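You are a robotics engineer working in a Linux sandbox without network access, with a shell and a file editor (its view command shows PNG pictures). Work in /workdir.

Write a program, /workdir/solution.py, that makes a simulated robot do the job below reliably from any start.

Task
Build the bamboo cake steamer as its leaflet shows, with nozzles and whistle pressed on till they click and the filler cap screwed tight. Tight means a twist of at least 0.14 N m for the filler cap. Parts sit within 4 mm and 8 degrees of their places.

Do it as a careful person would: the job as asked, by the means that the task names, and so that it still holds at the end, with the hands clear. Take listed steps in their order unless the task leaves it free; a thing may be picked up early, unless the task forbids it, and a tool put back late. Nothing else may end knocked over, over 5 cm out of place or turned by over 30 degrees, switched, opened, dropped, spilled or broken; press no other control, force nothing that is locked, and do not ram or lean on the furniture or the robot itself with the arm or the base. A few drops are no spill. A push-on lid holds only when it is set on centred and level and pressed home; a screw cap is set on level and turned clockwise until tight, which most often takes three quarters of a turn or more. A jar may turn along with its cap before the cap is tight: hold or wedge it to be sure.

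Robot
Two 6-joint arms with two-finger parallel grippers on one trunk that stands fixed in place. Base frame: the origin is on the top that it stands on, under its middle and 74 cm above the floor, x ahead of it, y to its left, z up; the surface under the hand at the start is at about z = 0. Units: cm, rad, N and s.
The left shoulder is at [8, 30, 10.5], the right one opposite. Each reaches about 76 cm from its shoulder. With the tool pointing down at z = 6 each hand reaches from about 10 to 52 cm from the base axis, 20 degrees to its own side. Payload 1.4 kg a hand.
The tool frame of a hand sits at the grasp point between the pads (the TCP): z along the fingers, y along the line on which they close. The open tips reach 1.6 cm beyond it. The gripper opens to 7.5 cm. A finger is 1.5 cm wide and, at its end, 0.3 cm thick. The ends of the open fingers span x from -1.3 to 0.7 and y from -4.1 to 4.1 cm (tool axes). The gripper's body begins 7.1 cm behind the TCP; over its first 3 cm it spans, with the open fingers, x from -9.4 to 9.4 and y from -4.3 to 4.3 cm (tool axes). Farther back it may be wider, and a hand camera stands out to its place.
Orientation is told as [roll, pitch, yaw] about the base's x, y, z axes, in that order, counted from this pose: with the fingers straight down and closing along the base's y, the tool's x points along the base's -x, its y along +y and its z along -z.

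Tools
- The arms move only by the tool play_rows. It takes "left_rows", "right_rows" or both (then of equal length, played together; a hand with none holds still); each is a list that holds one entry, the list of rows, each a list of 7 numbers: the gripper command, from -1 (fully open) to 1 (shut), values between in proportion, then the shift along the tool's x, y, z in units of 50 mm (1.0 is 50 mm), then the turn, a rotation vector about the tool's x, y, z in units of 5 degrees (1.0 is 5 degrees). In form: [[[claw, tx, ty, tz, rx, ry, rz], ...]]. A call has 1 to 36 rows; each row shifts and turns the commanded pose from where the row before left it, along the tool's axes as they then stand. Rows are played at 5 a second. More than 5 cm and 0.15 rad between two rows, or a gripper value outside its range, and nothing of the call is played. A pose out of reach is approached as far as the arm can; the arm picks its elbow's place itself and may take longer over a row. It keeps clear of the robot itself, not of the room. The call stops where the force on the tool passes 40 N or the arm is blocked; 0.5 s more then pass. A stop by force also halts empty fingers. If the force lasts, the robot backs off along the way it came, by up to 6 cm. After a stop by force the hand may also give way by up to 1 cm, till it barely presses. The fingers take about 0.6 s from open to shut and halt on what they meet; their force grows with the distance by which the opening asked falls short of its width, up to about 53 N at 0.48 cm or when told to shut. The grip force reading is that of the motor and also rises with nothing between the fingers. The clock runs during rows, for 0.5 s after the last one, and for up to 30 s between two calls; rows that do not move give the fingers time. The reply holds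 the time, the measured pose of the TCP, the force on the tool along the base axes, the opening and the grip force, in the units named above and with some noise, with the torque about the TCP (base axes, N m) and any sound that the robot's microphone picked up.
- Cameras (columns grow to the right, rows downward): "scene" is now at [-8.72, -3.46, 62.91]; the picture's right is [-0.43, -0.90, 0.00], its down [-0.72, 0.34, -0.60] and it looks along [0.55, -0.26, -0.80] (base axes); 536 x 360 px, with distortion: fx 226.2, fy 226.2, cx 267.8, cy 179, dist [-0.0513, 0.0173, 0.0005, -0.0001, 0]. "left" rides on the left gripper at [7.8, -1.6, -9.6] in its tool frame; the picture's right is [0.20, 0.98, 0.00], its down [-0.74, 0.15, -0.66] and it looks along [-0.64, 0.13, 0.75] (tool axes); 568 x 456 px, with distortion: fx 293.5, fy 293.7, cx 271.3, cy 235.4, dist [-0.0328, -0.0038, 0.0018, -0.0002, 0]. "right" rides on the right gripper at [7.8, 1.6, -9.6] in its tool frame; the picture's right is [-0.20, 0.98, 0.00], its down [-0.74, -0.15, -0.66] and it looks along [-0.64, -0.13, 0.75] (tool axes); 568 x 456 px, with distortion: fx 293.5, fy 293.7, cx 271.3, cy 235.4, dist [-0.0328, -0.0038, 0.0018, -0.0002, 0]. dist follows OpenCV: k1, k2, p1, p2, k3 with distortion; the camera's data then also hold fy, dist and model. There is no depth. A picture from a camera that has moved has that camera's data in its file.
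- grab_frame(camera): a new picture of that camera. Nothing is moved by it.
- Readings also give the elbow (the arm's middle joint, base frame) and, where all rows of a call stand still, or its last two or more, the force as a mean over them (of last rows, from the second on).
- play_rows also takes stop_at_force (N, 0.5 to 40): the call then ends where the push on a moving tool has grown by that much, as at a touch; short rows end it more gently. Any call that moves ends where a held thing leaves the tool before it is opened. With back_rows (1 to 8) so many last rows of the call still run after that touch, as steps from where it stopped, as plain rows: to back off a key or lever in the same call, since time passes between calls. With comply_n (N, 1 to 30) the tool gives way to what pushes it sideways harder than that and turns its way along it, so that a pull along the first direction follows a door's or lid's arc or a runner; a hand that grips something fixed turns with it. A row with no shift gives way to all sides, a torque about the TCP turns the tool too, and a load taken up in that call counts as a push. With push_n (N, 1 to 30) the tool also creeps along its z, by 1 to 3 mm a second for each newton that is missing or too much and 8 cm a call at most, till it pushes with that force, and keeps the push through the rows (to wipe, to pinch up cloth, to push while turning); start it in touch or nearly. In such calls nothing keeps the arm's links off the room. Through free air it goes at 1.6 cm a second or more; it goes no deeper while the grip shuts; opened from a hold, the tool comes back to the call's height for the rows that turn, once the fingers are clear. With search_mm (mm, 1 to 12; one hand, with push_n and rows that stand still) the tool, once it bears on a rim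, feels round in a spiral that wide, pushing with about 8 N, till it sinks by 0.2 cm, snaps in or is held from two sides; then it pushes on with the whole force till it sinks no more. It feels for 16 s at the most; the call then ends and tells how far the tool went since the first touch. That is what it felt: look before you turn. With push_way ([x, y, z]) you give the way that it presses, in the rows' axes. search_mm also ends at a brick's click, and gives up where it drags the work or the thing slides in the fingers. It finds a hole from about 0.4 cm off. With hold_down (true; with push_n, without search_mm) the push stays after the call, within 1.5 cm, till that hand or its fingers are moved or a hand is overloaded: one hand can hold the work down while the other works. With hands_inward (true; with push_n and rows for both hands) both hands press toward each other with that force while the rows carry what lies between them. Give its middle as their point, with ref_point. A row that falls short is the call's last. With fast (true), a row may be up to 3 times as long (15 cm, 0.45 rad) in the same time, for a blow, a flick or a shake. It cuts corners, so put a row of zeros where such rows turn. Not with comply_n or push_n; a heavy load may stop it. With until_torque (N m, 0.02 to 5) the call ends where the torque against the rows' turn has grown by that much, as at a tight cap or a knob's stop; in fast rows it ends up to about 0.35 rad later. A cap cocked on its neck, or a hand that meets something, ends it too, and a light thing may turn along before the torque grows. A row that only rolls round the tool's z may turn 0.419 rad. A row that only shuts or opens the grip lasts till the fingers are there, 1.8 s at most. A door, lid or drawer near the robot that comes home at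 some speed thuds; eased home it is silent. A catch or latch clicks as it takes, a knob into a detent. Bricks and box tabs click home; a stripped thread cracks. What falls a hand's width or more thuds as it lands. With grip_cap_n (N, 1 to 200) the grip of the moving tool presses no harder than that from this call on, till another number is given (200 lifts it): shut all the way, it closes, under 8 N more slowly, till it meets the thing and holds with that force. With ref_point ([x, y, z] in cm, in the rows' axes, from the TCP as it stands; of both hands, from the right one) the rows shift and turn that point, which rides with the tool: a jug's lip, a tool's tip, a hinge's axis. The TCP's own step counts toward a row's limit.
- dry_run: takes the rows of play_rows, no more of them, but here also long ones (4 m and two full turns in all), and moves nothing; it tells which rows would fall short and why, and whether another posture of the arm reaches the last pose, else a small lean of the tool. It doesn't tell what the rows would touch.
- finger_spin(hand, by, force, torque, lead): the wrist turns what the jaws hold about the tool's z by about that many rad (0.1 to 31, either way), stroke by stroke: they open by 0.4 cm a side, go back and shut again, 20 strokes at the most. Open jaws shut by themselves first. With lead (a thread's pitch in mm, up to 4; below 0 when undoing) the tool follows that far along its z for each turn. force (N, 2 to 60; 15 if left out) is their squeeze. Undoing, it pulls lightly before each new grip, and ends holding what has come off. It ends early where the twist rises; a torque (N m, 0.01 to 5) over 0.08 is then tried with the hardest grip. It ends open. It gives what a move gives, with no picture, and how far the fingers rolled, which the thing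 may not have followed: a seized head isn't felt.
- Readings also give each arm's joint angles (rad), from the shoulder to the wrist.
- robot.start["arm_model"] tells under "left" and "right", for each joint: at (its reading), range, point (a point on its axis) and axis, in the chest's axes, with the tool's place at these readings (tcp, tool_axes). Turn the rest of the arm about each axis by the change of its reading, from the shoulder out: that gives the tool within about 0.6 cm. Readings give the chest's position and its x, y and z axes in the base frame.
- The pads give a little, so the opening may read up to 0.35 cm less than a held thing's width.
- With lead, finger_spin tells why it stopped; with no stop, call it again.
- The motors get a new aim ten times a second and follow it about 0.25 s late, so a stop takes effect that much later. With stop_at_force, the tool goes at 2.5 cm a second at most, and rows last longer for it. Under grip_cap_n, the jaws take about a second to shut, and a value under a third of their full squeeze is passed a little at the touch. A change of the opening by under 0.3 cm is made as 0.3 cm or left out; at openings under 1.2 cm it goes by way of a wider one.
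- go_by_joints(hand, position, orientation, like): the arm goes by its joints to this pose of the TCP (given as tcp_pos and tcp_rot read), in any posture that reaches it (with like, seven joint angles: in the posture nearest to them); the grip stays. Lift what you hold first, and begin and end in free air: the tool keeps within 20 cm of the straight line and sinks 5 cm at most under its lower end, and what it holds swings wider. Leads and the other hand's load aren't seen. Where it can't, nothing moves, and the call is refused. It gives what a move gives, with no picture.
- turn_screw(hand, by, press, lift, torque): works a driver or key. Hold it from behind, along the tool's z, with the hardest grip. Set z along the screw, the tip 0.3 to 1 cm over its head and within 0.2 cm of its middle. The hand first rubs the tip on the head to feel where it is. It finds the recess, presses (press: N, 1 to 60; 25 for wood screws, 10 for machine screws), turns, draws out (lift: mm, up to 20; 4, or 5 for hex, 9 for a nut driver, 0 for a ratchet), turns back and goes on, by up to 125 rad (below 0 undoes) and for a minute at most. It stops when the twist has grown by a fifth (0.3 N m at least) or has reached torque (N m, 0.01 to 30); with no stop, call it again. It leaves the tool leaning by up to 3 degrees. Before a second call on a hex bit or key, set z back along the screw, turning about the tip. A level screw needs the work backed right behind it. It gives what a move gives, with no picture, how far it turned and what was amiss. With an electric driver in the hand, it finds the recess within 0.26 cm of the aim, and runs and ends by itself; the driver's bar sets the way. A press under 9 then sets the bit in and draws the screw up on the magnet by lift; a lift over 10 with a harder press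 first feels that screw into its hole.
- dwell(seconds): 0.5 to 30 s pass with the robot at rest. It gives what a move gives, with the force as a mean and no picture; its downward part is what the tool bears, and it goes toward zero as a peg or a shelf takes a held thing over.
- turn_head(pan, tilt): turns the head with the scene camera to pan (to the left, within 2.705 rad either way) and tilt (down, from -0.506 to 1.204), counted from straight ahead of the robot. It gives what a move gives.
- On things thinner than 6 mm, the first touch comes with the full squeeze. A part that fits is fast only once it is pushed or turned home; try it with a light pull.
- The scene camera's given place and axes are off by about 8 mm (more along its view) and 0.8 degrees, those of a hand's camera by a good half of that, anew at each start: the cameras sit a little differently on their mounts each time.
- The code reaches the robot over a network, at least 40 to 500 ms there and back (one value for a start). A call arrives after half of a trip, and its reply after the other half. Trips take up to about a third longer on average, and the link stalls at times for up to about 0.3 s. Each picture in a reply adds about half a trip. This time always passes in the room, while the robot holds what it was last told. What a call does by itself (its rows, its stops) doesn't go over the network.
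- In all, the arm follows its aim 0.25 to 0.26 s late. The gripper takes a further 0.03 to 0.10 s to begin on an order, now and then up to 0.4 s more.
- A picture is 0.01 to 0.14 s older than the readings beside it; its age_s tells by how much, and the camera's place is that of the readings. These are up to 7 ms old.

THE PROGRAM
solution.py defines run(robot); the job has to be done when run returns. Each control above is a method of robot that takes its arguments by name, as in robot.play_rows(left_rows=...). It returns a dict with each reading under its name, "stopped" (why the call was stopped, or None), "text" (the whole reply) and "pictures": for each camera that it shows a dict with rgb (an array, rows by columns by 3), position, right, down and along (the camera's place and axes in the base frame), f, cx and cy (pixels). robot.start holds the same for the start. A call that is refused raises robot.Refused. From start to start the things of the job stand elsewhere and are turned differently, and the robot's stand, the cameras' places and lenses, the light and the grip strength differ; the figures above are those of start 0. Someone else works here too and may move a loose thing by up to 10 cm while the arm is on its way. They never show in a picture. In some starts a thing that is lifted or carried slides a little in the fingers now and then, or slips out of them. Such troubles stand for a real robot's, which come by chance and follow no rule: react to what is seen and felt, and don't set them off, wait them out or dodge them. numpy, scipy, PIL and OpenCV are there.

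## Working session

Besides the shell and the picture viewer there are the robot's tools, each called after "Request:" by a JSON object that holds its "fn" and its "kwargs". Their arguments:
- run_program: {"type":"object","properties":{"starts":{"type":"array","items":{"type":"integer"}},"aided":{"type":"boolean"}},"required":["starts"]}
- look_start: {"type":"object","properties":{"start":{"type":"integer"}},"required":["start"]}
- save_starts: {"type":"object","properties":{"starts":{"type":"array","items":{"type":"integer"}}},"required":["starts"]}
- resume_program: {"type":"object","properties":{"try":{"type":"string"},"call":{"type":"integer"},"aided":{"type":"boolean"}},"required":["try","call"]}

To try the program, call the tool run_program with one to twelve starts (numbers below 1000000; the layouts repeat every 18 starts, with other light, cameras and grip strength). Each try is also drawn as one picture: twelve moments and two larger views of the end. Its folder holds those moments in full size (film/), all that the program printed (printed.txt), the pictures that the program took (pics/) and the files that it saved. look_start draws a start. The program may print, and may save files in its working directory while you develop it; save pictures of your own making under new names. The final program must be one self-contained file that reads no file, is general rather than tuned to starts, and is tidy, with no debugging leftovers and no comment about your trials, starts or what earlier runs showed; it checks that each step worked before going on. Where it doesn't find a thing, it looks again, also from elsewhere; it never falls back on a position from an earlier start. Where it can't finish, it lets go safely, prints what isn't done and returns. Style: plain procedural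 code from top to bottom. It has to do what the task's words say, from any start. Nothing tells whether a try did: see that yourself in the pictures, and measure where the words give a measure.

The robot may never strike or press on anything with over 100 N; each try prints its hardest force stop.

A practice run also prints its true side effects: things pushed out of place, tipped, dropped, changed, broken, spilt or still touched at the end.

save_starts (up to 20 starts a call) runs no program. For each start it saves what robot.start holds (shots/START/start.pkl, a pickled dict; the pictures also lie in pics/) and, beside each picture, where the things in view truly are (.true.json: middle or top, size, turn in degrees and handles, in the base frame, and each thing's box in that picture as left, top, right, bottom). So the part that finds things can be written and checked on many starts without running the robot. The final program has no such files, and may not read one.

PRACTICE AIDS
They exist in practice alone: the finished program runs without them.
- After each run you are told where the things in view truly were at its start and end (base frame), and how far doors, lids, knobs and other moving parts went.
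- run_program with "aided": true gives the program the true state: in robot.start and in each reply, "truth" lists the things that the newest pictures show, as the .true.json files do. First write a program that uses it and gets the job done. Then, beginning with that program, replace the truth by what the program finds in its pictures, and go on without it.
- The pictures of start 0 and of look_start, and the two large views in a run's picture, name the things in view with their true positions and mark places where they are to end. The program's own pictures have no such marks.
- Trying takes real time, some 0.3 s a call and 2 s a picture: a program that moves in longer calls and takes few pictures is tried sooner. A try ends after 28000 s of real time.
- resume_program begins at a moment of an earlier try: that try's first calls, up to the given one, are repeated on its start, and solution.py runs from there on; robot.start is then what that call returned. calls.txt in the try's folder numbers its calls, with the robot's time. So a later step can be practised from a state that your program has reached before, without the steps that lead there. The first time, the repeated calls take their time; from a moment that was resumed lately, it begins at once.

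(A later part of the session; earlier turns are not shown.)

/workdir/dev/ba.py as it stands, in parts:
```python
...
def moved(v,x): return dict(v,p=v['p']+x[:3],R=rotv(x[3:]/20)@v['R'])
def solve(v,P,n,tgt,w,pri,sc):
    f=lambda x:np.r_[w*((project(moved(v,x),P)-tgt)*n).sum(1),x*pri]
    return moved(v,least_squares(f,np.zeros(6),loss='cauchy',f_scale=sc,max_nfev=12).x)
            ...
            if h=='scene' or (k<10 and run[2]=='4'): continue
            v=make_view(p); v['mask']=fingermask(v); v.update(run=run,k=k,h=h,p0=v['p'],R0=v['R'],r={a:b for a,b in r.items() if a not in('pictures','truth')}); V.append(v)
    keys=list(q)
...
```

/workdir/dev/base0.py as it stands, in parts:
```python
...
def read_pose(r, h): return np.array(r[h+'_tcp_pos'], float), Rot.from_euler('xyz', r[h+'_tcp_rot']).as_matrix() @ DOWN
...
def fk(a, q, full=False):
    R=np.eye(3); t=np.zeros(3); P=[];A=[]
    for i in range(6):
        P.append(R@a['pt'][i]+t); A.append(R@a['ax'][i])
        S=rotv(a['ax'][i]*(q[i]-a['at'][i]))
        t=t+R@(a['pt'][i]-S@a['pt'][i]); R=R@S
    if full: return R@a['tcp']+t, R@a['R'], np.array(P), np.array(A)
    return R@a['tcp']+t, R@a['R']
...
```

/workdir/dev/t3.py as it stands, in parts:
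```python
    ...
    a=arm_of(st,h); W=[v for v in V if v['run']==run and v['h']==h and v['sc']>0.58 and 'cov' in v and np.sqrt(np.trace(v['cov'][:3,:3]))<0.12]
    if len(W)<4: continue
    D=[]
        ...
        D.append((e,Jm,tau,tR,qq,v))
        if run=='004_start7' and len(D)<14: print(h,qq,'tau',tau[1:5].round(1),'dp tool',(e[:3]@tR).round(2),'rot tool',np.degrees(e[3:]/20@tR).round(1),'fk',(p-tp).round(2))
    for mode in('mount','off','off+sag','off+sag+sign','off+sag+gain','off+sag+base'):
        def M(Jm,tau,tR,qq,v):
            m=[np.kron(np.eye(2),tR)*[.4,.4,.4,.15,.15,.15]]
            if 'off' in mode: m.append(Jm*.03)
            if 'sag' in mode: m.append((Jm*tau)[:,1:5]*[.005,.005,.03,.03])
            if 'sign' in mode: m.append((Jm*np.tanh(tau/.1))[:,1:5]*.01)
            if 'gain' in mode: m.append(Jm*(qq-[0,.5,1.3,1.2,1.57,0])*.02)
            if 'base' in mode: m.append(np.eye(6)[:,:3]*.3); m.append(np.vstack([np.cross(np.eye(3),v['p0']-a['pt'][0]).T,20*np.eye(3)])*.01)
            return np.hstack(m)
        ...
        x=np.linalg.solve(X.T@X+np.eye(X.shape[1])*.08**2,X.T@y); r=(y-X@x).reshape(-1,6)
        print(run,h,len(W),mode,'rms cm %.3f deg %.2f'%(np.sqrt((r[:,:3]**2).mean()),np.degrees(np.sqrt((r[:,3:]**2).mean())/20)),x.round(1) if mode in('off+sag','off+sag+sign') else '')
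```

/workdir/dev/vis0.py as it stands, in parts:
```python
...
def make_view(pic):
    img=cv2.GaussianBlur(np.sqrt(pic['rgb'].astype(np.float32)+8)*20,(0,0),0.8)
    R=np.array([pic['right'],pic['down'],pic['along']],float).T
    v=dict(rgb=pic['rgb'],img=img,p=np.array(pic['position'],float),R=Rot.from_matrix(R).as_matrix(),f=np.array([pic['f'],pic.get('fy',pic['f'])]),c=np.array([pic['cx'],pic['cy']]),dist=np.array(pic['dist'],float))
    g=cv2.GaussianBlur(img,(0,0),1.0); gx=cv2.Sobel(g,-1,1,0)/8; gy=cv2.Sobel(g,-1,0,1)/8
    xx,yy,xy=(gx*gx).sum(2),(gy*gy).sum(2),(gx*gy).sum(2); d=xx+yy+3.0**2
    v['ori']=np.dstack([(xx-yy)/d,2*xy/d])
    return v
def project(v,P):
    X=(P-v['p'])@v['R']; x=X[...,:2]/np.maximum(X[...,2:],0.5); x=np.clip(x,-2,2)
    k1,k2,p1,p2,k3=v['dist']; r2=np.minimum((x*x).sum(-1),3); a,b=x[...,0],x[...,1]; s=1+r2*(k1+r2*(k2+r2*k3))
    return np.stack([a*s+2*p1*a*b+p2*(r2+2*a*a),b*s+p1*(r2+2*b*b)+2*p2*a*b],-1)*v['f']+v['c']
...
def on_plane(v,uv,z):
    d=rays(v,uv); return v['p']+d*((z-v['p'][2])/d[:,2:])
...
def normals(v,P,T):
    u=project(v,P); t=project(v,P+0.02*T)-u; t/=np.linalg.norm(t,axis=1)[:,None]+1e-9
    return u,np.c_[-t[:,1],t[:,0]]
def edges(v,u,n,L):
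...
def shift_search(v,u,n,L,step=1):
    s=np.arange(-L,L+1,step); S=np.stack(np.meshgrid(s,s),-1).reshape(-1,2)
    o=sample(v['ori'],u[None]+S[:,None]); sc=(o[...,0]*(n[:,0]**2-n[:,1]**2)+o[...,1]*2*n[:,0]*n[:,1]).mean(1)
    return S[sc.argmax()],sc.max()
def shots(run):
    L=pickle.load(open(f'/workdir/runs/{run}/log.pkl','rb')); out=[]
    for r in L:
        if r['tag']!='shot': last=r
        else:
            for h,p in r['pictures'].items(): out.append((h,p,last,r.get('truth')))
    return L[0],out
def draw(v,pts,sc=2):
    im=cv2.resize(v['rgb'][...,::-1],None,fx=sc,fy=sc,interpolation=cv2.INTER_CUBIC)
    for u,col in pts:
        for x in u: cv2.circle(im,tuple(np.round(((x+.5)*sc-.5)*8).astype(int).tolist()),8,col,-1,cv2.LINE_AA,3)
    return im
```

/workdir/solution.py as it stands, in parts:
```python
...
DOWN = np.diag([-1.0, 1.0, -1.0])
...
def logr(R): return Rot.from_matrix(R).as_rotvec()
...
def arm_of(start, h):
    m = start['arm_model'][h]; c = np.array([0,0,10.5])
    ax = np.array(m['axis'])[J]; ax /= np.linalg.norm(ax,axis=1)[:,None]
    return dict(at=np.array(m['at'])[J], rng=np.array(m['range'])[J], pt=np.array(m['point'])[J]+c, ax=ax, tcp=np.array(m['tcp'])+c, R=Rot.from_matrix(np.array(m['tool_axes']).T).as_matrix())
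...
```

```bash
cd /workdir/dev; python3 - <<'E'
s=open('t3.py').read()
s=s.replace("if run=='004_start7' and len(D)<14","if 0")
s=s.replace("('mount','off','off+sag','off+sag+sign','off+sag+gain','off+sag+base')","('off+shift','off+shift+sag','off+shift+sag+rot','off+shift+sag+link','off+shift+sag+gain','off+shift+sag+sign','off+shift+sag+play','off+sag+link')")
s=s.replace("if 'base' in mode: m.append(np.eye(6)[:,:3]*.3); m.append(","""if 'shift' in mode: m.append(np.eye(6)[:,:3]*1.5)
            if 'link' in mode:
                P=fk(a,qq,True)[2]; d=np.diff(P,axis=0); m.append(np.vstack([(d/np.linalg.norm(d,axis=1)[:,None]).T,np.zeros((3,5))])*.2)
            if 'play' in mode:
                q0=np.array(S[v['k']-1][2][h+'_joint angles'])[J]; m.append(Jm*np.tanh((qq-q0)/.01)*.005)
            if 'rot' in mode: m.append(""")
s=s.replace("if mode in('off+sag','off+sag+sign')","if mode in('off+shift+sag','off+shift+sag+play')").replace("len(W)<4","len(W)<8")
open('t3.py','w').write(s)
E
python3 t3.py | cut -c5-
```

```text
start7 left 23 off+shift rms cm 0.108 deg 0.22 
start7 left 23 off+shift+sag rms cm 0.105 deg 0.17 [-2.8  0.6  0.7 -0.2 -0.   0.1  0.  -0.3  1.3 -0.5  0.2 -0.6  0.1 -0.9  0.6 -0.1 -0.1 -0.2 -0.1]
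start7 left 23 off+shift+sag+rot rms cm 0.094 deg 0.16 
start7 left 23 off+shift+sag+link rms cm 0.102 deg 0.16 
start7 left 23 off+shift+sag+gain rms cm 0.101 deg 0.16 
start7 left 23 off+shift+sag+sign rms cm 0.105 deg 0.17 
start7 left 23 off+shift+sag+play rms cm 0.100 deg 0.16 [-2.8  0.6  0.4 -0.2 -0.   0.1  0.  -0.3  1.1 -0.7  0.2 -0.6  0.1 -0.5  0.6 -0.2 -0.1 -0.2 -0.1 -0.4  0.  -0.2  0.2 -0.2 -0. ]
start7 left 23 off+sag+link rms cm 0.106 deg 0.18 
start7 right 13 off+shift rms cm 0.078 deg 0.31 
start7 right 13 off+shift+sag rms cm 0.072 deg 0.27 [-0.3  0.8  0.2 -1.1  0.1 -0.1 -0.  -0.6 -0.5  0.5  0.   0.5  0.5  0.6  0.3  0.1  0.1 -0.1 -0.2]
start7 right 13 off+shift+sag+rot rms cm 0.069 deg 0.15 
start7 right 13 off+shift+sag+link rms cm 0.071 deg 0.26 
start7 right 13 off+shift+sag+gain rms cm 0.071 deg 0.26 
start7 right 13 off+shift+sag+sign rms cm 0.073 deg 0.25 
start7 right 13 off+shift+sag+play rms cm 0.067 deg 0.24 [-0.3  0.8  0.2 -1.1 -0.  -0.  -0.  -0.4 -0.6  0.4  0.   0.5  0.3  0.7  0.3  0.   0.1 -0.1 -0.2 -0.4  0.1 -0.4 -0.1 -0.4  0. ]
start7 right 13 off+sag+link rms cm 0.103 deg 0.27 
start1 left 24 off+shift rms cm 0.074 deg 0.19 
start1 left 24 off+shift+sag rms cm 0.068 deg 0.19 [-0.6  0.2  1.6 -1.6  1.7 -0.   0.2  0.2  0.5  1.   0.4 -0.1 -0.2 -0.   0.7  0.1  0.7 -0.1  0. ]
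start1 left 24 off+shift+sag+rot rms cm 0.040 deg 0.12 
start1 left 24 off+shift+sag+link rms cm 0.057 deg 0.18 
start1 left 24 off+shift+sag+gain rms cm 0.063 deg 0.17 
start1 left 24 off+shift+sag+sign rms cm 0.067 deg 0.18 
start1 left 24 off+shift+sag+play rms cm 0.063 deg 0.18 [-0.6  0.2  1.3 -1.5  1.7 -0.   0.2  0.2  0.5  1.1  0.4 -0.1 -0.2 -0.2  0.8  0.2  0.7 -0.1 -0.1 -0.3  0.1  0.2  0.2  0.  -0. ]
start1 left 24 off+sag+link rms cm 0.184 deg 0.19 
start1 right 15 off+shift rms cm 0.093 deg 0.21 
start1 right 15 off+shift+sag rms cm 0.085 deg 0.14 [ 0.1  1.1 -0.5 -0.2 -0.3 -0.1 -0.2 -0.8 -0.5  2.   0.4  0.5  0.5  0.2  0.4 -0.2  0.7  0.2 -0.6]
start1 right 15 off+shift+sag+rot rms cm 0.054 deg 0.13 
start1 right 15 off+shift+sag+link rms cm 0.080 deg 0.14 
start1 right 15 off+shift+sag+gain rms cm 0.080 deg 0.13 
start1 right 15 off+shift+sag+sign rms cm 0.085 deg 0.13 
start1 right 15 off+shift+sag+play rms cm 0.080 deg 0.13 [ 0.1  1.1 -0.6 -0.3 -0.5 -0.1 -0.2 -0.6 -0.2  1.8  0.4  0.5  0.5  0.1  0.5 -0.2  0.7  0.2 -0.5 -0.4 -0.2 -0.1 -0.  -0.3 -0.2]
start1 right 15 off+sag+link rms cm 0.151 deg 0.19 
start3 right 16 off+shift rms cm 0.091 deg 0.30 
start3 right 16 off+shift+sag rms cm 0.086 deg 0.22 [-1.1 -0.6  2.1 -1.1 -1.8 -0.4  0.4 -1.1  0.5 -2.3  0.5 -2.1  0.6  0.7  0.2  0.6 -0.6  0.3  0.6]
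start3 right 16 off+shift+sag+rot rms cm 0.083 deg 0.22 
start3 right 16 off+shift+sag+link rms cm 0.085 deg 0.21 
start3 right 16 off+shift+sag+gain rms cm 0.086 deg 0.21 
start3 right 16 off+shift+sag+sign rms cm 0.086 deg 0.22 
start3 right 16 off+shift+sag+play rms cm 0.084 deg 0.22 [-1.2 -0.5  1.9 -1.1 -1.9 -0.4  0.3 -1.1  0.8 -2.4  0.5 -2.1  0.7  0.4  0.3  0.8 -0.6  0.3  0.6 -0.1 -0.2  0.   0.3 -0.   0. ]
start3 right 16 off+sag+link rms cm 0.122 deg 0.23 
```

```bash
cd /workdir/dev
python3 - <<'E'
from vis0 import *
st,S=shots('004_start1')
ims=[]
for k in (4,1):
    h,p,r,_=S[k]; print(h,r[h+'_opening'])
    im=(255*np.clip(p['rgb'][170:456,0:540,::-1]/140.,0,1)**0.8).astype(np.uint8)
    im=cv2.resize(im,None,fx=2.5,fy=2.5,interpolation=cv2.INTER_CUBIC); ims.append(im)
cv2.imwrite('../v/a.png',np.vstack(ims))
print([S[k][2][S[k][0]+'_opening'] for k in range(10)])
E
```

```text
left 7.46
left 3.81
[5.6, 3.81, 1.89, 0.0, 7.46, 5.6, 3.81, 1.89, 0.0, 7.49]
```

View /workdir/v/a.png

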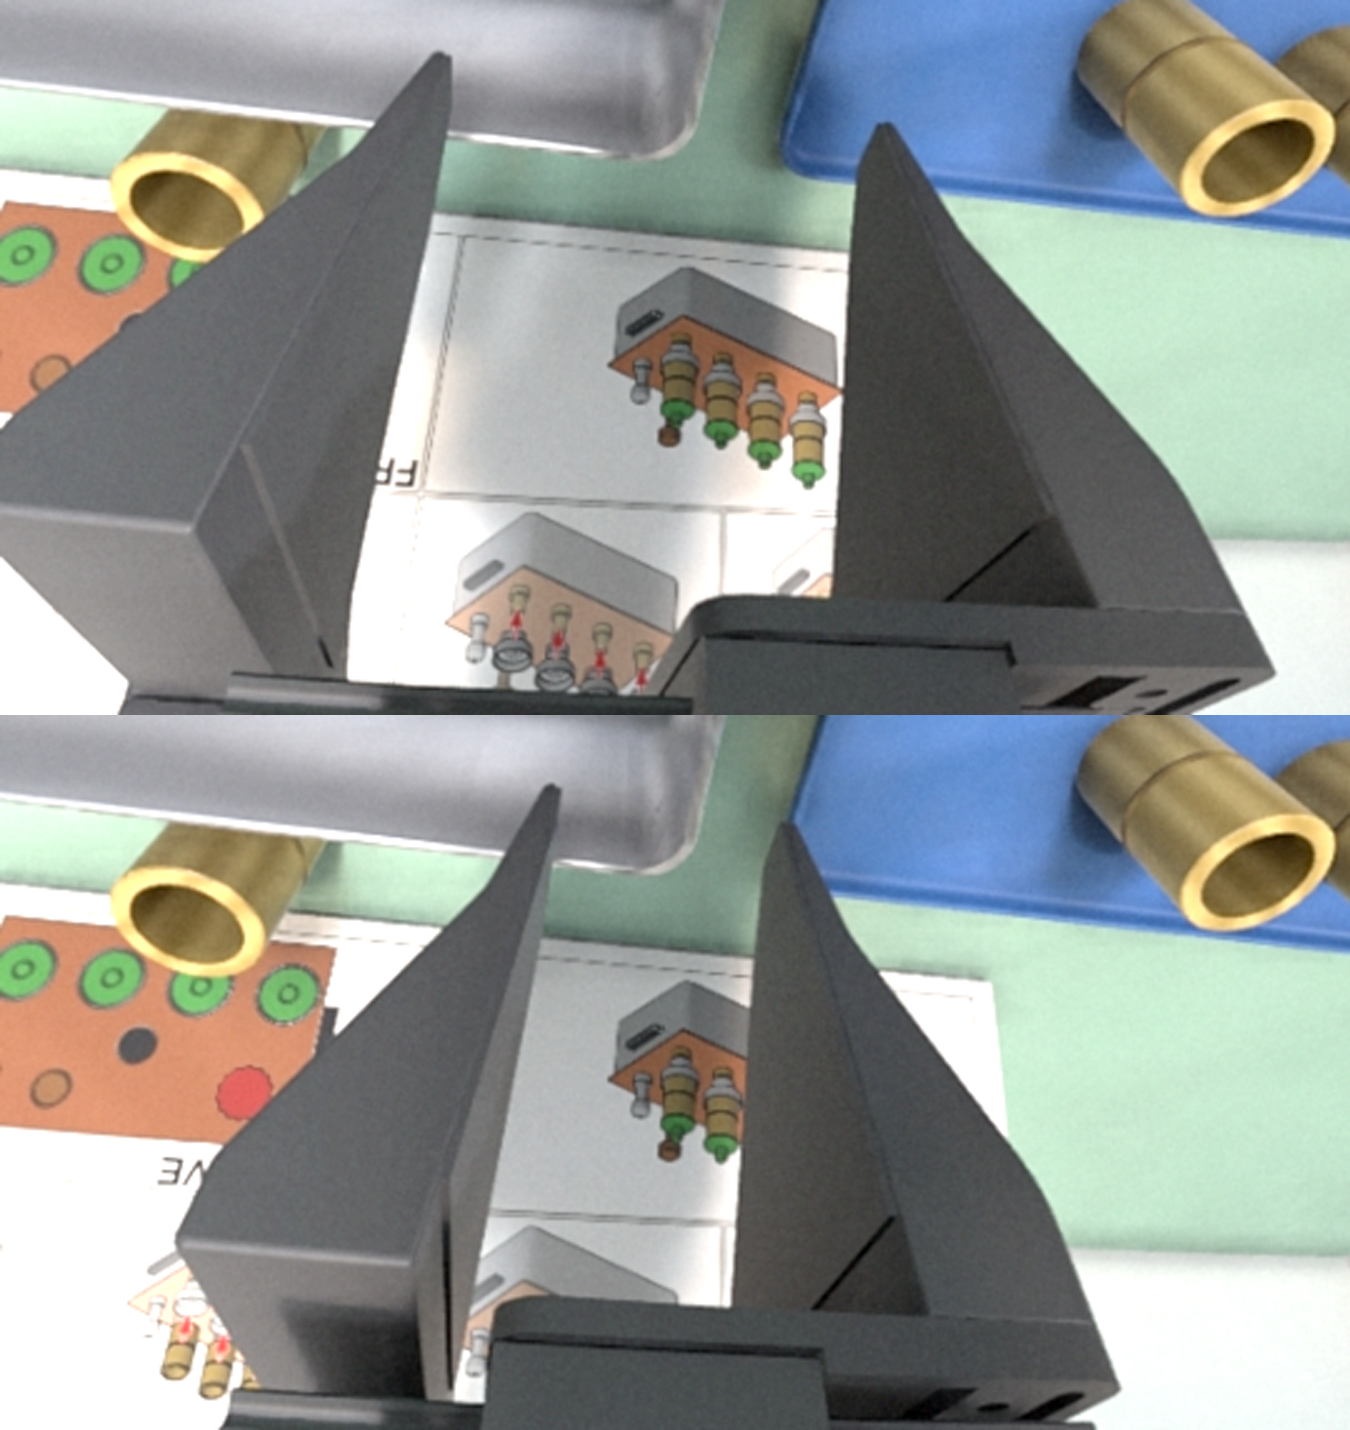

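```bash
cd /workdir/dev; cat > t4.py <<'E'
from ba import *
def toolview(h,p,r):
    v=make_view(p); tp,tR=read_pose(r,h); v.update(p=(v['p']-tp)@tR,R=tR.T@v['R'],op=r[h+'_opening'],h=h); return v
st,S=shots('004_start1')
va,vb=[toolview(*S[k][:3]) for k in(4,1)]; print(va['p'],va['R'])
for nm,sg,a,b in [('tipo',-1,(437,53),(549,786)),('kink',-1,(350,154),(488,885)),('infront',-1,(192,527),(412,1265)),('pad',-1,(245,445),(447,1178)),('tipi',1,(878,124),(780,823)),('tipo',1,(890,125),(792,824)),('backk',1,(858,170),(765,872)),('kink',1,(962,232),(850,935)),('k2',1,(1170,470),(1035,1175)),('base',1,(1242,610),(1090,1322)),('inb',1,(1095,605),(930,1315)),('pad',1,(1030,530),(893,1215))]:
    f=lambda X:np.r_[project(va,X+[0,sg*va['op']/2,0])-((np.array(a)+.5)/2.5+[-.5,169.5]),project(vb,X+[0,sg*vb['op']/2,0])-((np.array(b)+.5-[0,715])/2.5+[-.5,169.5])]
    s=least_squares(f,np.zeros(3)); print(nm,sg,s.x.round(2),s.fun.round(1))
# edge refinement: outer front edge (4 vertices), inner back edge (3 vertices)
F=np.array([[0.1,.2,1.6],[1.0,.55,-1.0],[2.2,2.1,-4.6],[2.7,2.3,-6.0],[-.3,0,1.6],[-1.3,0,.3],[-6,0,-6]])
segs=[(0,1),(1,2),(2,3),(4,5),(5,6),(0,4)]
def fp(F,op,h):
    P=[];T=[]
    for sg in(-1,1):
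        for i,j in segs:
            if i>=4 and op<5 : continue
            s=np.linspace(.12,.88,10 if j!=4 else 2)[:,None]
            if j==4: P.append((np.array([[(F[0,0]+F[4,0])/2,.1,1.6]]*3)+[0,op/2,0])*[1,sg,1]); T.append(np.tile([0,1.,0],(3,1))); continue
            P.append((F[i]+(F[j]-F[i])*s+[0,op/2,0])*[1,sg,1]); T.append(np.tile((F[j]-F[i])*[1,sg,1],(len(s),1)))
    return np.vstack(P),np.vstack(T)
G=[]
for i in range(18):
    d=pickle.load(open(f'../shots/{i}/start.pkl','rb'))
    for h in('left','right'):
        g=[toolview(h,d['pictures'][h],d)]
        if i in(1,3,7): g+=[toolview(*s[:3]) for s in shots(f'004_start{i}')[1][:10] if s[0]==h]
        G.append([i,h,g,np.zeros(6)])
for it in range(10):
    obs=[]
    for c in G:
        if it==0:
            v=c[2][0]; best=None; vb=dict(v,ori=cv2.GaussianBlur(v['ori'],(0,0),2))
            for a in np.arange(-1.2,1.3,.3):
                x=np.r_[v['R'][:,2]*a,0,0,0]; u,n=normals(moved(v,x),*fp(F,v['op'],c[1])); s,sc=shift_search(vb,u,n,30,2)
                if best is None or sc>best[0]: best=(sc,x-np.r_[v['R'][:,:2]@s/293*10,0,0,0])
            c[3]=best[1]
        o=[]
        for v in c[2]:
            u,n=normals(moved(v,c[3]),*fp(F,v['op'],c[1])); d,w=edges(v,u,n,12 if it<3 else 5 if it<6 else 2.5); o.append((v,u+n*d[:,None],n,np.sqrt(w)))
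        obs.append(o)
    free=np.ones(F.shape,bool); free[4:,1]=False; free[[0,4,3,6],2]=False
    nF=free.sum(); H=np.eye(nF)*20;b=np.zeros(nF); back=[]; rr=[]
    for c,o in zip(G,obs):
        def f(x):
            F2=F.copy();F2[free]+=x[:nF]; return np.concatenate([w*((project(moved(v,c[3]+x[nF:]),fp(F2,v['op'],c[1])[0])-t)*n).sum(1) for v,t,n,w in o])
        r=f(np.zeros(nF+6)); Jm=np.array([(f(e*1e-3)-r)/1e-3 for e in np.eye(nF+6)]).T; w=1/(1+(r/(4 if it<3 else .6))**2); rr.append(np.median(abs(r)))
        A=Jm.T@(Jm*w[:,None]); g=-Jm.T@(r*w); pr=np.r_[[1/.4**2]*3,[1/.12**2]*3]; C=np.linalg.inv(A[nF:,nF:]+np.diag(pr)); g[nF:]-=pr*c[3]
        H+=A[:nF,:nF]-A[:nF,nF:]@C@A[nF:,:nF]; b+=g[:nF]-A[:nF,nF:]@C@g[nF:]; back.append((C,g[nF:],A[nF:,:nF]))
    x=np.linalg.solve(H,b); F[free]+=x
    for c,(C,g,A) in zip(G,back): c[3]=c[3]+C@(g-A@x)
print(F.round(2),np.round(rr,2)); X=np.array([c[3] for c in G]); print(X.mean(0),X.std(0))
for c in G:
    if c[0] in(1,3,7): print(c[0],c[1],c[3])
ims=[draw(c[2][k],[(project(moved(c[2][k],c[3]),fp(F,c[2][k]['op'],c[1])[0]),(0,255,255))],1.5)[240:] for c,k in((G[2],0),(G[15],3))]
cv2.imwrite('../v/a.png',np.hstack(ims))
E
python3 t4.py
```

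```text
[ 7.755 -1.533 -9.594] [[ 0.203 -0.739 -0.643]
 [ 0.979  0.154  0.132]
 [ 0.001 -0.656  0.755]]
tipo -1 [ 0.64 -0.38  0.61] [ 0.  -0.3 -0.   0.3]
kink -1 [ 0.7  -0.85 -2.1 ] [ 0.2 -1.1 -0.2  1.1]
infront -1 [ 0.78 -0.55 -7.04] [-0.   0.1  0.  -0.1]
pad -1 [ 0.8  -0.43 -6.27] [ 0.1 -0.9 -0.1  0.9]
tipi 1 [ 0.6  -0.16  0.76] [-0.   0.1  0.  -0.1]
tipo 1 [0.65 0.04 0.72] [-0.   0.1  0.  -0.1]
backk 1 [-0.56 -0.09  0.79] [-0.1  0.3  0.  -0.3]
kink 1 [ 0.58  0.69 -1.77] [-0.1  0.9  0.1 -0.9]
k2 1 [ 0.63  2.29 -5.45] [-0.   0.5  0.  -0.5]
base 1 [ 0.7   2.25 -7.05] [-0.   0.8  0.  -0.8]
inb 1 [ 0.57  0.57 -7.03] [-0.   0.9  0.1 -0.9]
pad 1 [-0.31  0.83 -5.75] [ 0.3 -3.8 -0.3  3.7]
[[ 0.78  0.12  1.6 ]
 [ 0.81  0.52 -0.75]
 [ 2.78  1.89 -4.85]
 [ 2.88  2.38 -6.  ]
 [ 0.06  0.    1.6 ]
 [-1.37  0.    0.38]
 [-5.48  0.   -6.  ]] [0.04 0.08 0.15 0.09 0.07 0.09 0.11 0.07 0.11 0.08 0.09 0.08 0.07 0.09 0.06 0.1  0.11 0.14 0.18 0.07 0.07 0.07 0.1  0.09 0.11 0.11 0.12 0.13 0.05 0.08 0.11 0.12 0.08 0.08 0.15 0.09]
[ 0.002  0.106 -0.247 -0.015 -0.008 -0.   ] [0.395 0.252 0.37  0.144 0.094 0.097]
1 left [-0.142  0.273  0.383  0.116  0.334  0.125]
1 right [-0.124  0.237 -0.312 -0.274  0.197  0.013]
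3 left [ 0.459  0.19  -0.222  0.063 -0.011 -0.134]
3 right [-0.635 -0.121  0.409 -0.251 -0.126  0.061]
7 left [-0.925  0.347  0.44   0.206 -0.186 -0.081]
7 right [ 0.003  0.341  0.022 -0.272  0.075  0.113]
```

View /workdir/v/a.png

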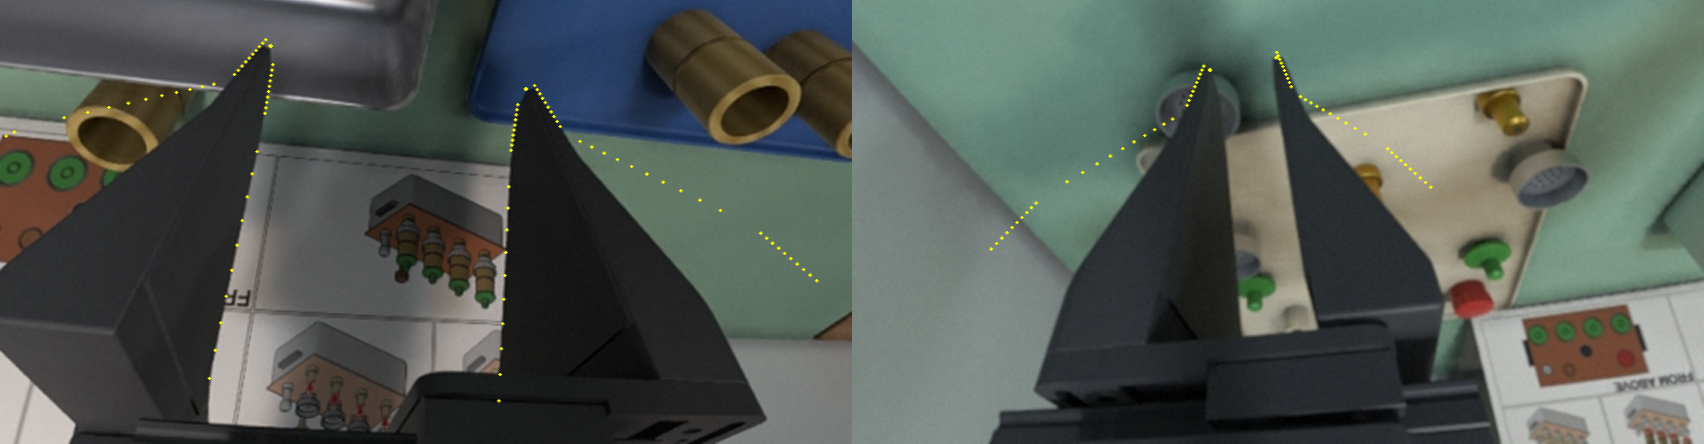

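```bash
cd /workdir/dev; python3 - <<'E'
s=open('t4.py').read()
a=s.index("for nm,sg");b=s.index("# edge ref"); s=s[:a]+s[b:]
s=s.replace("[[0.1,.2,1.6],[1.0,.55,-1.0],[2.2,2.1,-4.6],[2.7,2.3,-6.0],[-.3,0,1.6],[-1.3,0,.3],[-6,0,-6]]","[[.6,.2,1.5],[.6,.77,-1.3],[.6,2.45,-4.8],[.6,2.45,-6.3],[.6,0,1.5],[-.6,0,1.5],[-5,0.5,-5.5]]")
s=s.replace("free[4:,1]=False; free[[0,4,3,6],2]=False","free[[4],1]=False; free[[4],0]=False;free[[3,6],2]=False").replace("[(F[0,0]+F[4,0])/2,.1,1.6]","[F[0,0],.1,F[0,2]]").replace("range(10):\n    obs","range(14):\n    obs").replace("print(va['p'],va['R'])","")
s=s.replace("print(X.mean(0),X.std(0))","print(X[::2].mean(0),X[1::2].mean(0),X.std(0))")
open('t4.py','w').write(s)
E
python3 t4.py
```

```text
[[ 0.67  0.24  1.48]
 [ 0.74  0.67 -1.29]
 [ 0.64  2.31 -4.91]
 [ 0.03  2.92 -6.3 ]
 [ 0.6   0.    1.62]
 [-0.69 -0.06  1.33]
 [-6.62  0.28 -5.5 ]] [0.14 0.12 0.28 0.27 0.15 0.14 0.27 0.28 0.19 0.2  0.1  0.08 0.18 0.15 0.3  0.27 0.26 0.15 0.15 0.16 0.1  0.15 0.12 0.12 0.15 0.11 0.19 0.13 0.22 0.15 0.12 0.16 0.15 0.15 0.14 0.12]
[ 0.047  0.091 -0.085  0.019 -0.002  0.004] [-0.092  0.072  0.074 -0.038 -0.001 -0.052] [0.44  0.292 0.409 0.082 0.073 0.07 ]
1 left [-0.133  0.173  0.798 -0.168  0.195  0.198]
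1 right [-0.054  0.255  0.131 -0.068 -0.018 -0.177]
3 left [ 0.366  0.237 -0.023 -0.009  0.101  0.039]
3 right [-0.674 -0.179  0.707 -0.199 -0.126 -0.132]
7 left [-1.073  0.299  0.69   0.021  0.012  0.026]
7 right [ 0.011  0.292  0.365 -0.165 -0.008 -0.11 ]
```

View /workdir/v/a.png

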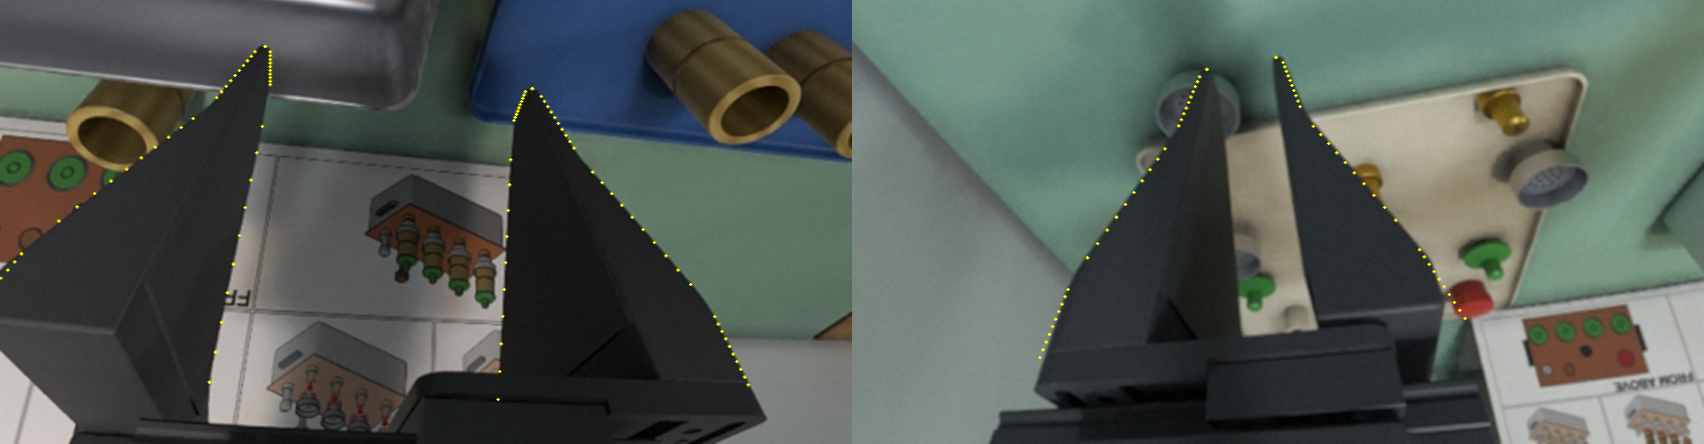

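```bash
cd /workdir
mkdir -p src; cd dev; python3 - <<'E'
from vis0 import *
for i in (0,3,7,9):
  s=pickle.load(open(f'/workdir/shots/{i}/start.pkl','rb'))
  for h in('left','right'):
    a=arm_of(s,h); p,R,P,A=fk(a,np.array([0,0,np.pi/2,np.pi/2,np.pi/2,0]),True)
    print(h,p,np.degrees(logr(R@DOWN.T)),P.round(2).tolist(),A.round(2)[[0,4,5]].tolist())
s=pickle.load(open(f'/workdir/shots/0/start.pkl','rb')); v=make_view(s['pictures']['scene'])
print('wall foot',on_plane(v,[[385,256],[440,318]],-74)); print('table',on_plane(v,[[344,81],[100,150],[485,195],[270,318]],0))
print('leaflet foot',on_plane(v,[[205,152],[300,122]],0),'plate',on_plane(v,[[294,241],[305,262],[361,233]],0),'pole',on_plane(v,[[218,305],[260,305],[239,283]],3))
v=make_view(pickle.load(open(f'/workdir/shots/9/start.pkl','rb'))['pictures']['scene']); print(on_plane(v,[[380,312],[385,358]],-74),on_plane(v,[[521,330],[452,70]],0))
E
```

```text
left [28.1   30.002 18.875] [-0.004 -0.001  0.006] [[6.0, 30.0, 6.41], [8.0, 30.0, 10.5], [8.0, 29.99, 36.9], [32.5, 30.0, 42.9], [36.45, 30.01, 35.5], [32.5, 30.0, 31.97]] [[0.0, 0.0, -1.0], [1.0, 0.0, -0.0], [-0.0, 0.0, 1.0]]
right [ 28.096 -30.008  18.872] [0.002 0.005 0.004] [[6.0, -30.0, 6.41], [8.0, -30.0, 10.5], [8.0, -30.0, 36.9], [32.5, -30.0, 42.91], [36.45, -30.0, 35.5], [32.5, -30.0, 31.98]] [[0.0, 0.0, 1.0], [-1.0, 0.0, 0.0], [-0.0, 0.0, -1.0]]
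left [28.096 30.003 18.871] [ 0.002  0.006 -0.003] [[6.0, 30.0, 6.41], [8.0, 30.0, 10.5], [8.0, 30.0, 36.9], [32.5, 30.0, 42.91], [36.45, 30.0, 35.5], [32.5, 30.0, 31.98]] [[0.0, 0.0, -1.0], [1.0, -0.0, -0.0], [0.0, -0.0, 1.0]]
right [ 28.105 -30.     18.869] [-0.004  0.002 -0.001] [[6.0, -30.0, 6.41], [8.0, -30.0, 10.5], [8.0, -30.0, 36.9], [32.5, -29.99, 42.9], [36.45, -30.0, 35.51], [32.5, -30.0, 31.97]] [[0.0, 0.0, 1.0], [-1.0, -0.0, 0.0], [-0.0, -0.0, -1.0]]
left [28.099 29.994 18.881] [ 0.002 -0.007  0.001] [[6.0, 30.0, 6.41], [8.0, 30.0, 10.5], [8.0, 30.0, 36.9], [32.5, 29.99, 42.91], [36.44, 30.0, 35.51], [32.5, 29.99, 31.98]] [[0.0, 0.0, -1.0], [1.0, -0.0, 0.0], [-0.0, -0.0, 1.0]]
right [ 28.102 -30.005  18.874] [ 0.005 -0.011  0.   ] [[6.0, -30.0, 6.41], [8.0, -30.0, 10.5], [8.0, -30.0, 36.9], [32.5, -30.0, 42.91], [36.45, -30.0, 35.51], [32.5, -30.0, 31.98]] [[0.0, 0.0, 1.0], [-1.0, 0.0, -0.0], [0.0, 0.0, -1.0]]
left [28.102 30.002 18.871] [-0.003  0.004  0.002] [[6.0, 30.0, 6.41], [8.0, 30.0, 10.5], [8.0, 30.0, 36.9], [32.5, 30.0, 42.9], [36.45, 30.0, 35.5], [32.5, 30.0, 31.97]] [[0.0, 0.0, -1.0], [1.0, -0.0, -0.0], [0.0, 0.0, 1.0]]
right [ 28.105 -29.997  18.879] [ 0.002 -0.006 -0.002] [[6.0, -30.0, 6.41], [8.0, -30.0, 10.5], [8.01, -30.0, 36.9], [32.5, -29.99, 42.9], [36.45, -30.0, 35.5], [32.5, -30.0, 31.97]] [[0.0, 0.0, 1.0], [-1.0, -0.0, -0.0], [0.0, 0.0, -1.0]]
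wall foot [[  0.925 -87.541 -74.   ]
 [-37.612 -90.915 -74.   ]]
table [[ 76.218 -88.777   0.   ]
 [ 76.215  30.059   0.   ]
 [ -3.694 -88.268  -0.   ]
 [ -3.752  -6.413   0.   ]]
leaflet foot [[ 56.679  -7.711   0.   ]
 [ 56.521 -49.972   0.   ]] plate [[ 10.782 -21.151   0.   ]
 [  4.19  -20.92    0.   ]
 [  4.231 -40.416   0.   ]] pole [[ 3.666  3.683  3.   ]
 [-0.553 -5.308  3.   ]
 [ 6.156 -2.613  3.   ]]
[[-16.308 -58.055 -74.   ]
 [-35.976 -59.734 -74.   ]] [[-12.204 -57.798   0.   ]
 [ 70.609 -57.299   0.   ]]
```

```bash
cd /workdir
cat > src/a_geometry.py <<'E'
"""Builds the bamboo cake steamer in the order of its leaflet.

Lengths are in cm, angles in rad, forces in N. A pose is a 4 x 4 matrix.
"""
import itertools
from types import SimpleNamespace as Record

import cv2
import numpy as np
from scipy.spatial import ConvexHull
from scipy.spatial.transform import Rotation


# ---------------------------------------------------------------- poses

DEG = np.pi / 180
UP = np.array([0.0, 0.0, 1.0])


def turn(vector):
    return Rotation.from_rotvec(vector).as_matrix()


def turn_vector(axes):
    return Rotation.from_matrix(axes).as_rotvec()


def pose_of(position=(0, 0, 0), axes=np.eye(3)):
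    position, axes = np.asarray(position, float), np.asarray(axes, float)
    pose = np.zeros(np.broadcast_shapes(position.shape[:-1], axes.shape[:-2]) + (4, 4))
    pose[..., :3, :3], pose[..., :3, 3], pose[..., 3, 3] = axes, position, 1
    return pose


def upright(position, yaw=0.0):
    return pose_of(position, turn(np.multiply.outer(yaw, UP)))


def inverse(pose):
    return np.linalg.inv(pose)


def apply(pose, points):
    return points @ np.swapaxes(pose[..., :3, :3], -1, -2) + pose[..., None, :3, 3]


def nudged(pose, step):
    """The pose shifted by step[:3] and turned about its own origin by step[3:]."""
    return pose_of(pose[:3, 3] + step[:3], turn(step[3:]) @ pose[:3, :3])


def step_between(start, end):
    return np.r_[end[:3, 3] - start[:3, 3], turn_vector(end[:3, :3] @ start[:3, :3].T)]


def raised(pose, height):
    return pose_of(UP * height) @ pose


def yaw_of(pose):
    return np.arctan2(-pose[..., 0, 1], pose[..., 1, 1])


def lean_of(pose):
    return np.arccos(np.clip(pose[2, 2], -1, 1))


def wrapped(angle):
    return (angle + np.pi) % (2 * np.pi) - np.pi


def length(vectors):
    return np.linalg.norm(vectors, axis=-1)


def unit(vectors):
    return vectors / (length(vectors)[..., None] + 1e-12)


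def lever(offset):
    """Turns a small step of a body into the step of a point that lies at this offset."""
    matrix = np.eye(6)
    matrix[:3, 3:] = np.cross(np.eye(3), offset).T
    return matrix


# ---------------------------------------------------------------- the arms
# Joint angles count from the posture with the upper arm upright and the fingers down.

HANDS = ("left", "right")
ARM_FOOT = {"left": np.array([6.0, 30.0, 0.0]), "right": np.array([6.0, -30.0, 0.0])}
FINGERS_DOWN = np.diag([-1.0, 1.0, -1.0])
JOINT_AXES = np.array([[0, 0, 1], [0, 1, 0], [0, 1, 0], [0, 1, 0], [1, 0, 0], [0, 0, 1]], float)
LINKS = np.array([[2, 0, 10.5], [0, 0, 26.4], [24.5, 0, 6], [0, 0, -7.4], [0, 0, 0], [-4.4, 0, -16.625]])
JOINT_LOW = np.array([-2.58, -1.535, -1.535, -3.1, -1.535, -2.059])
JOINT_HIGH = np.array([2.58, 2.059, 1.483, -0.035, 1.535, 2.059])
LINK_WEIGHTS = np.array([0.0, 12.0, 9.0, 4.0, 3.5, 6.0])


def tool_axes(yaw, tilt):
    """Fingers that close level, leaning by tilt from straight down toward the heading yaw."""
    return turn(np.multiply.outer(yaw, UP)) @ turn(np.multiply.outer(tilt, [0, -1, 0])) @ FINGERS_DOWN


def arm_chain(joints):
    """Tool pose, joint positions (and the TCP) and joint axes, all from the arm's foot."""
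    axes, position = np.eye(3), np.zeros(joints.shape[:-1] + (3,))
    points, directions = [position], []
    for i in range(6):
        axes = axes @ turn(np.multiply.outer(joints[..., i], JOINT_AXES[i]))
        position = position + axes @ LINKS[i]
        points.append(position)
        directions.append(axes @ JOINT_AXES[i])
    return pose_of(position, axes @ FINGERS_DOWN), np.stack(points, -2), np.stack(directions, -2)


def arm_joints(pose):
    """Joint angles for a tool pose given from the arm's foot, and how much reach is left."""
    axes = pose[..., :3, :3] @ FINGERS_DOWN
    wrist = pose[..., :3, 3] - axes @ LINKS[5]
    swing = np.arctan2(wrist[..., 1], wrist[..., 0])
    local = turn(np.multiply.outer(-swing, UP)) @ axes
    pitch = np.arctan2(local[..., 0, 2], local[..., 2, 2])
    sway = -np.arcsin(np.clip(local[..., 1, 2], -1, 1))
    roll = np.arctan2(local[..., 1, 0], local[..., 1, 1])
    out = length(wrist[..., :2]) - LINKS[3, 2] * np.sin(pitch) - LINKS[0, 0]
    high = wrist[..., 2] - LINKS[3, 2] * np.cos(pitch) - LINKS[0, 2]
    span, upper, fore = np.hypot(out, high), length(LINKS[1]), length(LINKS[2])
    bend = np.arccos(np.clip((span**2 - upper**2 - fore**2) / (2 * upper * fore), -1, 1))
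    shoulder = np.arctan2(out, high) - np.arctan2(fore * np.sin(bend), upper + fore * np.cos(bend))
    elbow = bend - np.arctan2(LINKS[2, 0], LINKS[2, 2])
    return np.stack([swing, shoulder, elbow, pitch - shoulder - elbow, sway, roll], -1), upper + fore - span


def arm_jacobian(joints):
    _, points, directions = arm_chain(joints)
    return np.vstack([np.cross(directions, points[6] - points[:6]).T, directions.T])


def gravity_torques(joints):
    """What the arm's own weight asks of each joint, in N m."""
    _, points, directions = arm_chain(joints)
    middles = (points[:-1] + points[1:]) / 2
    moments = [LINK_WEIGHTS[i:] @ np.cross(middles[i:] - points[i], -UP) for i in range(6)]
    return np.sum(directions * moments, axis=1) / 100


E
cat > dev/e3.py <<'E'
import pickle,time
np.set_printoptions(precision=2, suppress=True, linewidth=200)
LOG=[]
def run(robot):
    out=open('out.txt','w')
    def say(*a): print(*a,file=out,flush=True)
    h='right'
    def rp(r): return pose_of(r[h+'_tcp_pos'],Rotation.from_euler('xyz',r[h+'_tcp_rot']).as_matrix()@FINGERS_DOWN)
    S={'c':rp(robot.start)}
    def rows(a,b,claw,step=2.0):
        d=step_between(a,b); n=int(max(length(d[:3])/step,length(d[3:])/.1))+1; o=[]
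        for i in range(n):
            s=step_between(np.eye(4),inverse(nudged(a,d*i/n))@nudged(a,d*(i+1)/n)); o.append([claw]+list(map(float,np.r_[s[:3]/5,s[3:]/DEG/5])))
        return o
    def go(p,yaw,tilt,step=2.,tag='',**k):
        T=pose_of(p,tool_axes(yaw*DEG,tilt*DEG)); t=time.time()
        r=robot.play_rows(right_rows=[rows(S['c'],T,1,step)+[[1,0,0,0,0,0,0]]*3],**k); S['c']=T; LOG.append((tag,T,r))
        d=step_between(T,rp(r)); say(tag,p,tilt,d[:3],d[3:]/DEG,r[h+'_force'],r[h+'_moment'],r['stopped'],{a:b for a,b in r.items() if a not in robot.start and 'allow' not in a},'%.1f'%(time.time()-t))
    # self-collision probes
    res=[]; t=time.time()
    for rr in (11,13,15,18,21):
        for tilt in (-15,0,15,25):
            for ry in (0,50,90,-50,-90):
                T=pose_of([6+rr*np.cos(.6),-30+rr*np.sin(.6),3],tool_axes(.6+ry*DEG,tilt*DEG))
                M=pose_of([6+27*np.cos(.6),-30+27*np.sin(.6),5],T[:3,:3])
                rw=[[-.5]+list(map(float,np.r_[s[:3]/5,s[3:]/DEG/5])) for s in (step_between(np.eye(4),inverse(S['c'])@M),step_between(np.eye(4),inverse(M)@T))]
                r=robot.dry_run(right_rows=[rw]); res.append((rr,tilt,ry,r))
    say('dry',time.time()-t); pickle.dump(res,open('dry.pkl','wb'))
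    go([30,-12,16],40,20); go([14,10,14],78,20)
    for tilt in (20,8):
        go([14,10,4],78,tilt)
        for z in (2.5,2,1.5,1,.5,0,-.5,0,.5,1,1.5,2,3): go([14,10,z],78,tilt,.25,'press')
    go([14,10,-1],78,8,.3,'stop',stop_at_force=5)
    go([14,10,-1],78,8,.3,'hold'); go([14,10,2],78,8,1,'up')
    S['c']=rp(LOG[-1][2]); go([14,10,2.5],78,20)
    go([14,10,2.5],78,20,tag='push',push_n=20,push_way=[float(np.sin(20*DEG)),0,float(np.cos(20*DEG))]); go([14,10,2.5],78,20,tag='hold'); go([14,10,5.5],78,20,tag='up')
    S['c']=rp(LOG[-1][2]); go([14,10,2.5],78,20)
    go([14,10,2.5],78,20,tag='search',push_n=20,search_mm=4,push_way=[float(np.sin(20*DEG)),0,float(np.cos(20*DEG))]); go([14,10,2.5],78,20,tag='hold'); go([14,10,5.5],78,20,tag='up')
    pickle.dump(LOG,open('log.pkl','wb'))
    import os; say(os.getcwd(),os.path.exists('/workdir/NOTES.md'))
E
cat src/a_geometry.py dev/e3.py > solution.py; cd dev; python3 - <<'E'
exec(open('../src/a_geometry.py').read())
import pickle
for r in [r for r in pickle.load(open('../runs/003_start3/log.pkl','rb')) if r['tag']=='go'][3:12:4]:
    h='left'; T=pose_of(r[h+'_tcp_pos']-ARM_FOOT[h],Rotation.from_euler('xyz',r[h+'_tcp_rot']).as_matrix()@FINGERS_DOWN); q=arm_joints(T)[0]
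    print((q+[0,0,np.pi/2,np.pi/2,np.pi/2,0]).round(3),r[h+'_joint angles'],abs(arm_chain(q)[0]-T).max(),gravity_torques(q).round(1))
E
```

```text
[-0.64   0.352  0.879  1.088  1.93   0.308] [0.641, 0.354, 0.0, 0.876, 1.091, 1.93, 0.309] 2.1316282072803006e-14 [ 0.   7.3  4.7  0.9 -0.1  0. ]
[ 0.59   0.16   1.555  1.425  1.568 -0.236] [-0.59, 0.161, 0.0, 1.555, 1.426, 1.569, -0.234] 3.552713678800501e-15 [ 0.   5.6  4.4 -0.1 -0.  -0. ]
[ 0.45   0.074  1.813  0.858  1.393 -0.407] [-0.45, 0.073, 0.0, 1.813, 0.857, 1.393, -0.407] 5.329070518200751e-15 [0.  5.5 4.9 0.4 0.  0. ]
```

Request:
{"fn": "run_program", "kwargs": {"starts": [3]}}

```text
start 3: the program ran to its end; ended at 99 s after 141 calls; force stops 0; side effects: none; picture: runs/005_start3/film.png
truly, at the start (base frame, cm): steamer boiler middle [31.7, 12.3, 4.0], turned 92.0 degrees; steam deck middle [24.5, 44.4, 2.6], turned -94.0 degrees; sieve cup middle [32.3, -9.2, 2.0], turned -90.0 degrees; bamboo tube middle [40.3, 54.1, 3.5], turned -94.0 degrees; tube stopper middle [40.3, -9.2, 2.0], turned -90.0 degrees; sieve cup middle [32.3, -16.4, 2.0], turned -90.0 degrees; bamboo tube middle [39.7, 46.9, 3.5], turned -94.0 degrees; tube stopper middle [40.3, -16.4, 2.0], turned -90.0 degrees; sieve cup middle [32.3, -23.6, 2.0], turned -90.0 degrees; bamboo tube middle [39.2, 39.7, 3.5], turned -94.0 degrees; tube stopper middle [40.3, -23.6, 2.0], turned -90.0 degrees; sieve cup middle [32.3, -30.8, 2.0], turned -90.0 degrees; bamboo tube middle [45.1, 10.2, 3.1], turned -165.0 degrees; tube stopper middle [40.3, -30.8, 2.0], turned -90.0 degrees; push rod middle [48.1, -28.0, 4.5], turned -90.0 degrees; steam nozzle middle [18.9, -6.1, 1.6], turned 72.0 degrees
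truly, at the end (base frame, cm): steamer boiler middle [31.7, 12.3, 4.0], turned 92.0 degrees; steam deck middle [24.5, 44.4, 2.6], turned -94.0 degrees; bamboo tube middle [40.3, 54.1, 3.5], turned -94.0 degrees; tube stopper middle [40.3, -9.2, 2.0], turned -90.0 degrees; bamboo tube middle [39.7, 46.9, 3.5], turned -94.0 degrees; tube stopper middle [40.3, -16.4, 2.0], turned -90.0 degrees; bamboo tube middle [39.2, 39.7, 3.5], turned -94.0 degrees; bamboo tube middle [45.1, 10.2, 3.1], turned -165.0 degrees; push rod middle [48.1, -28.0, 4.5], turned -90.0 degrees; steam nozzle middle [18.9, -6.1, 1.6], turned 72.0 degrees; steam nozzle middle [7.8, -7.0, 1.6], turned 70.0 degrees; steam nozzle middle [22.3, -21.0, 2.0], turned -91.0 degrees; filler cap middle [48.1, -10.0, 1.6], turned 90.0 degrees; steam whistle middle [48.1, -18.0, 3.0], turned 90.0 degrees; blue parts tray middle [30.5, 43.9, 0.6], turned -94.0 degrees; steamer leaflet middle [65.0, 16.0, 13.3], turned -89.0 degrees
```

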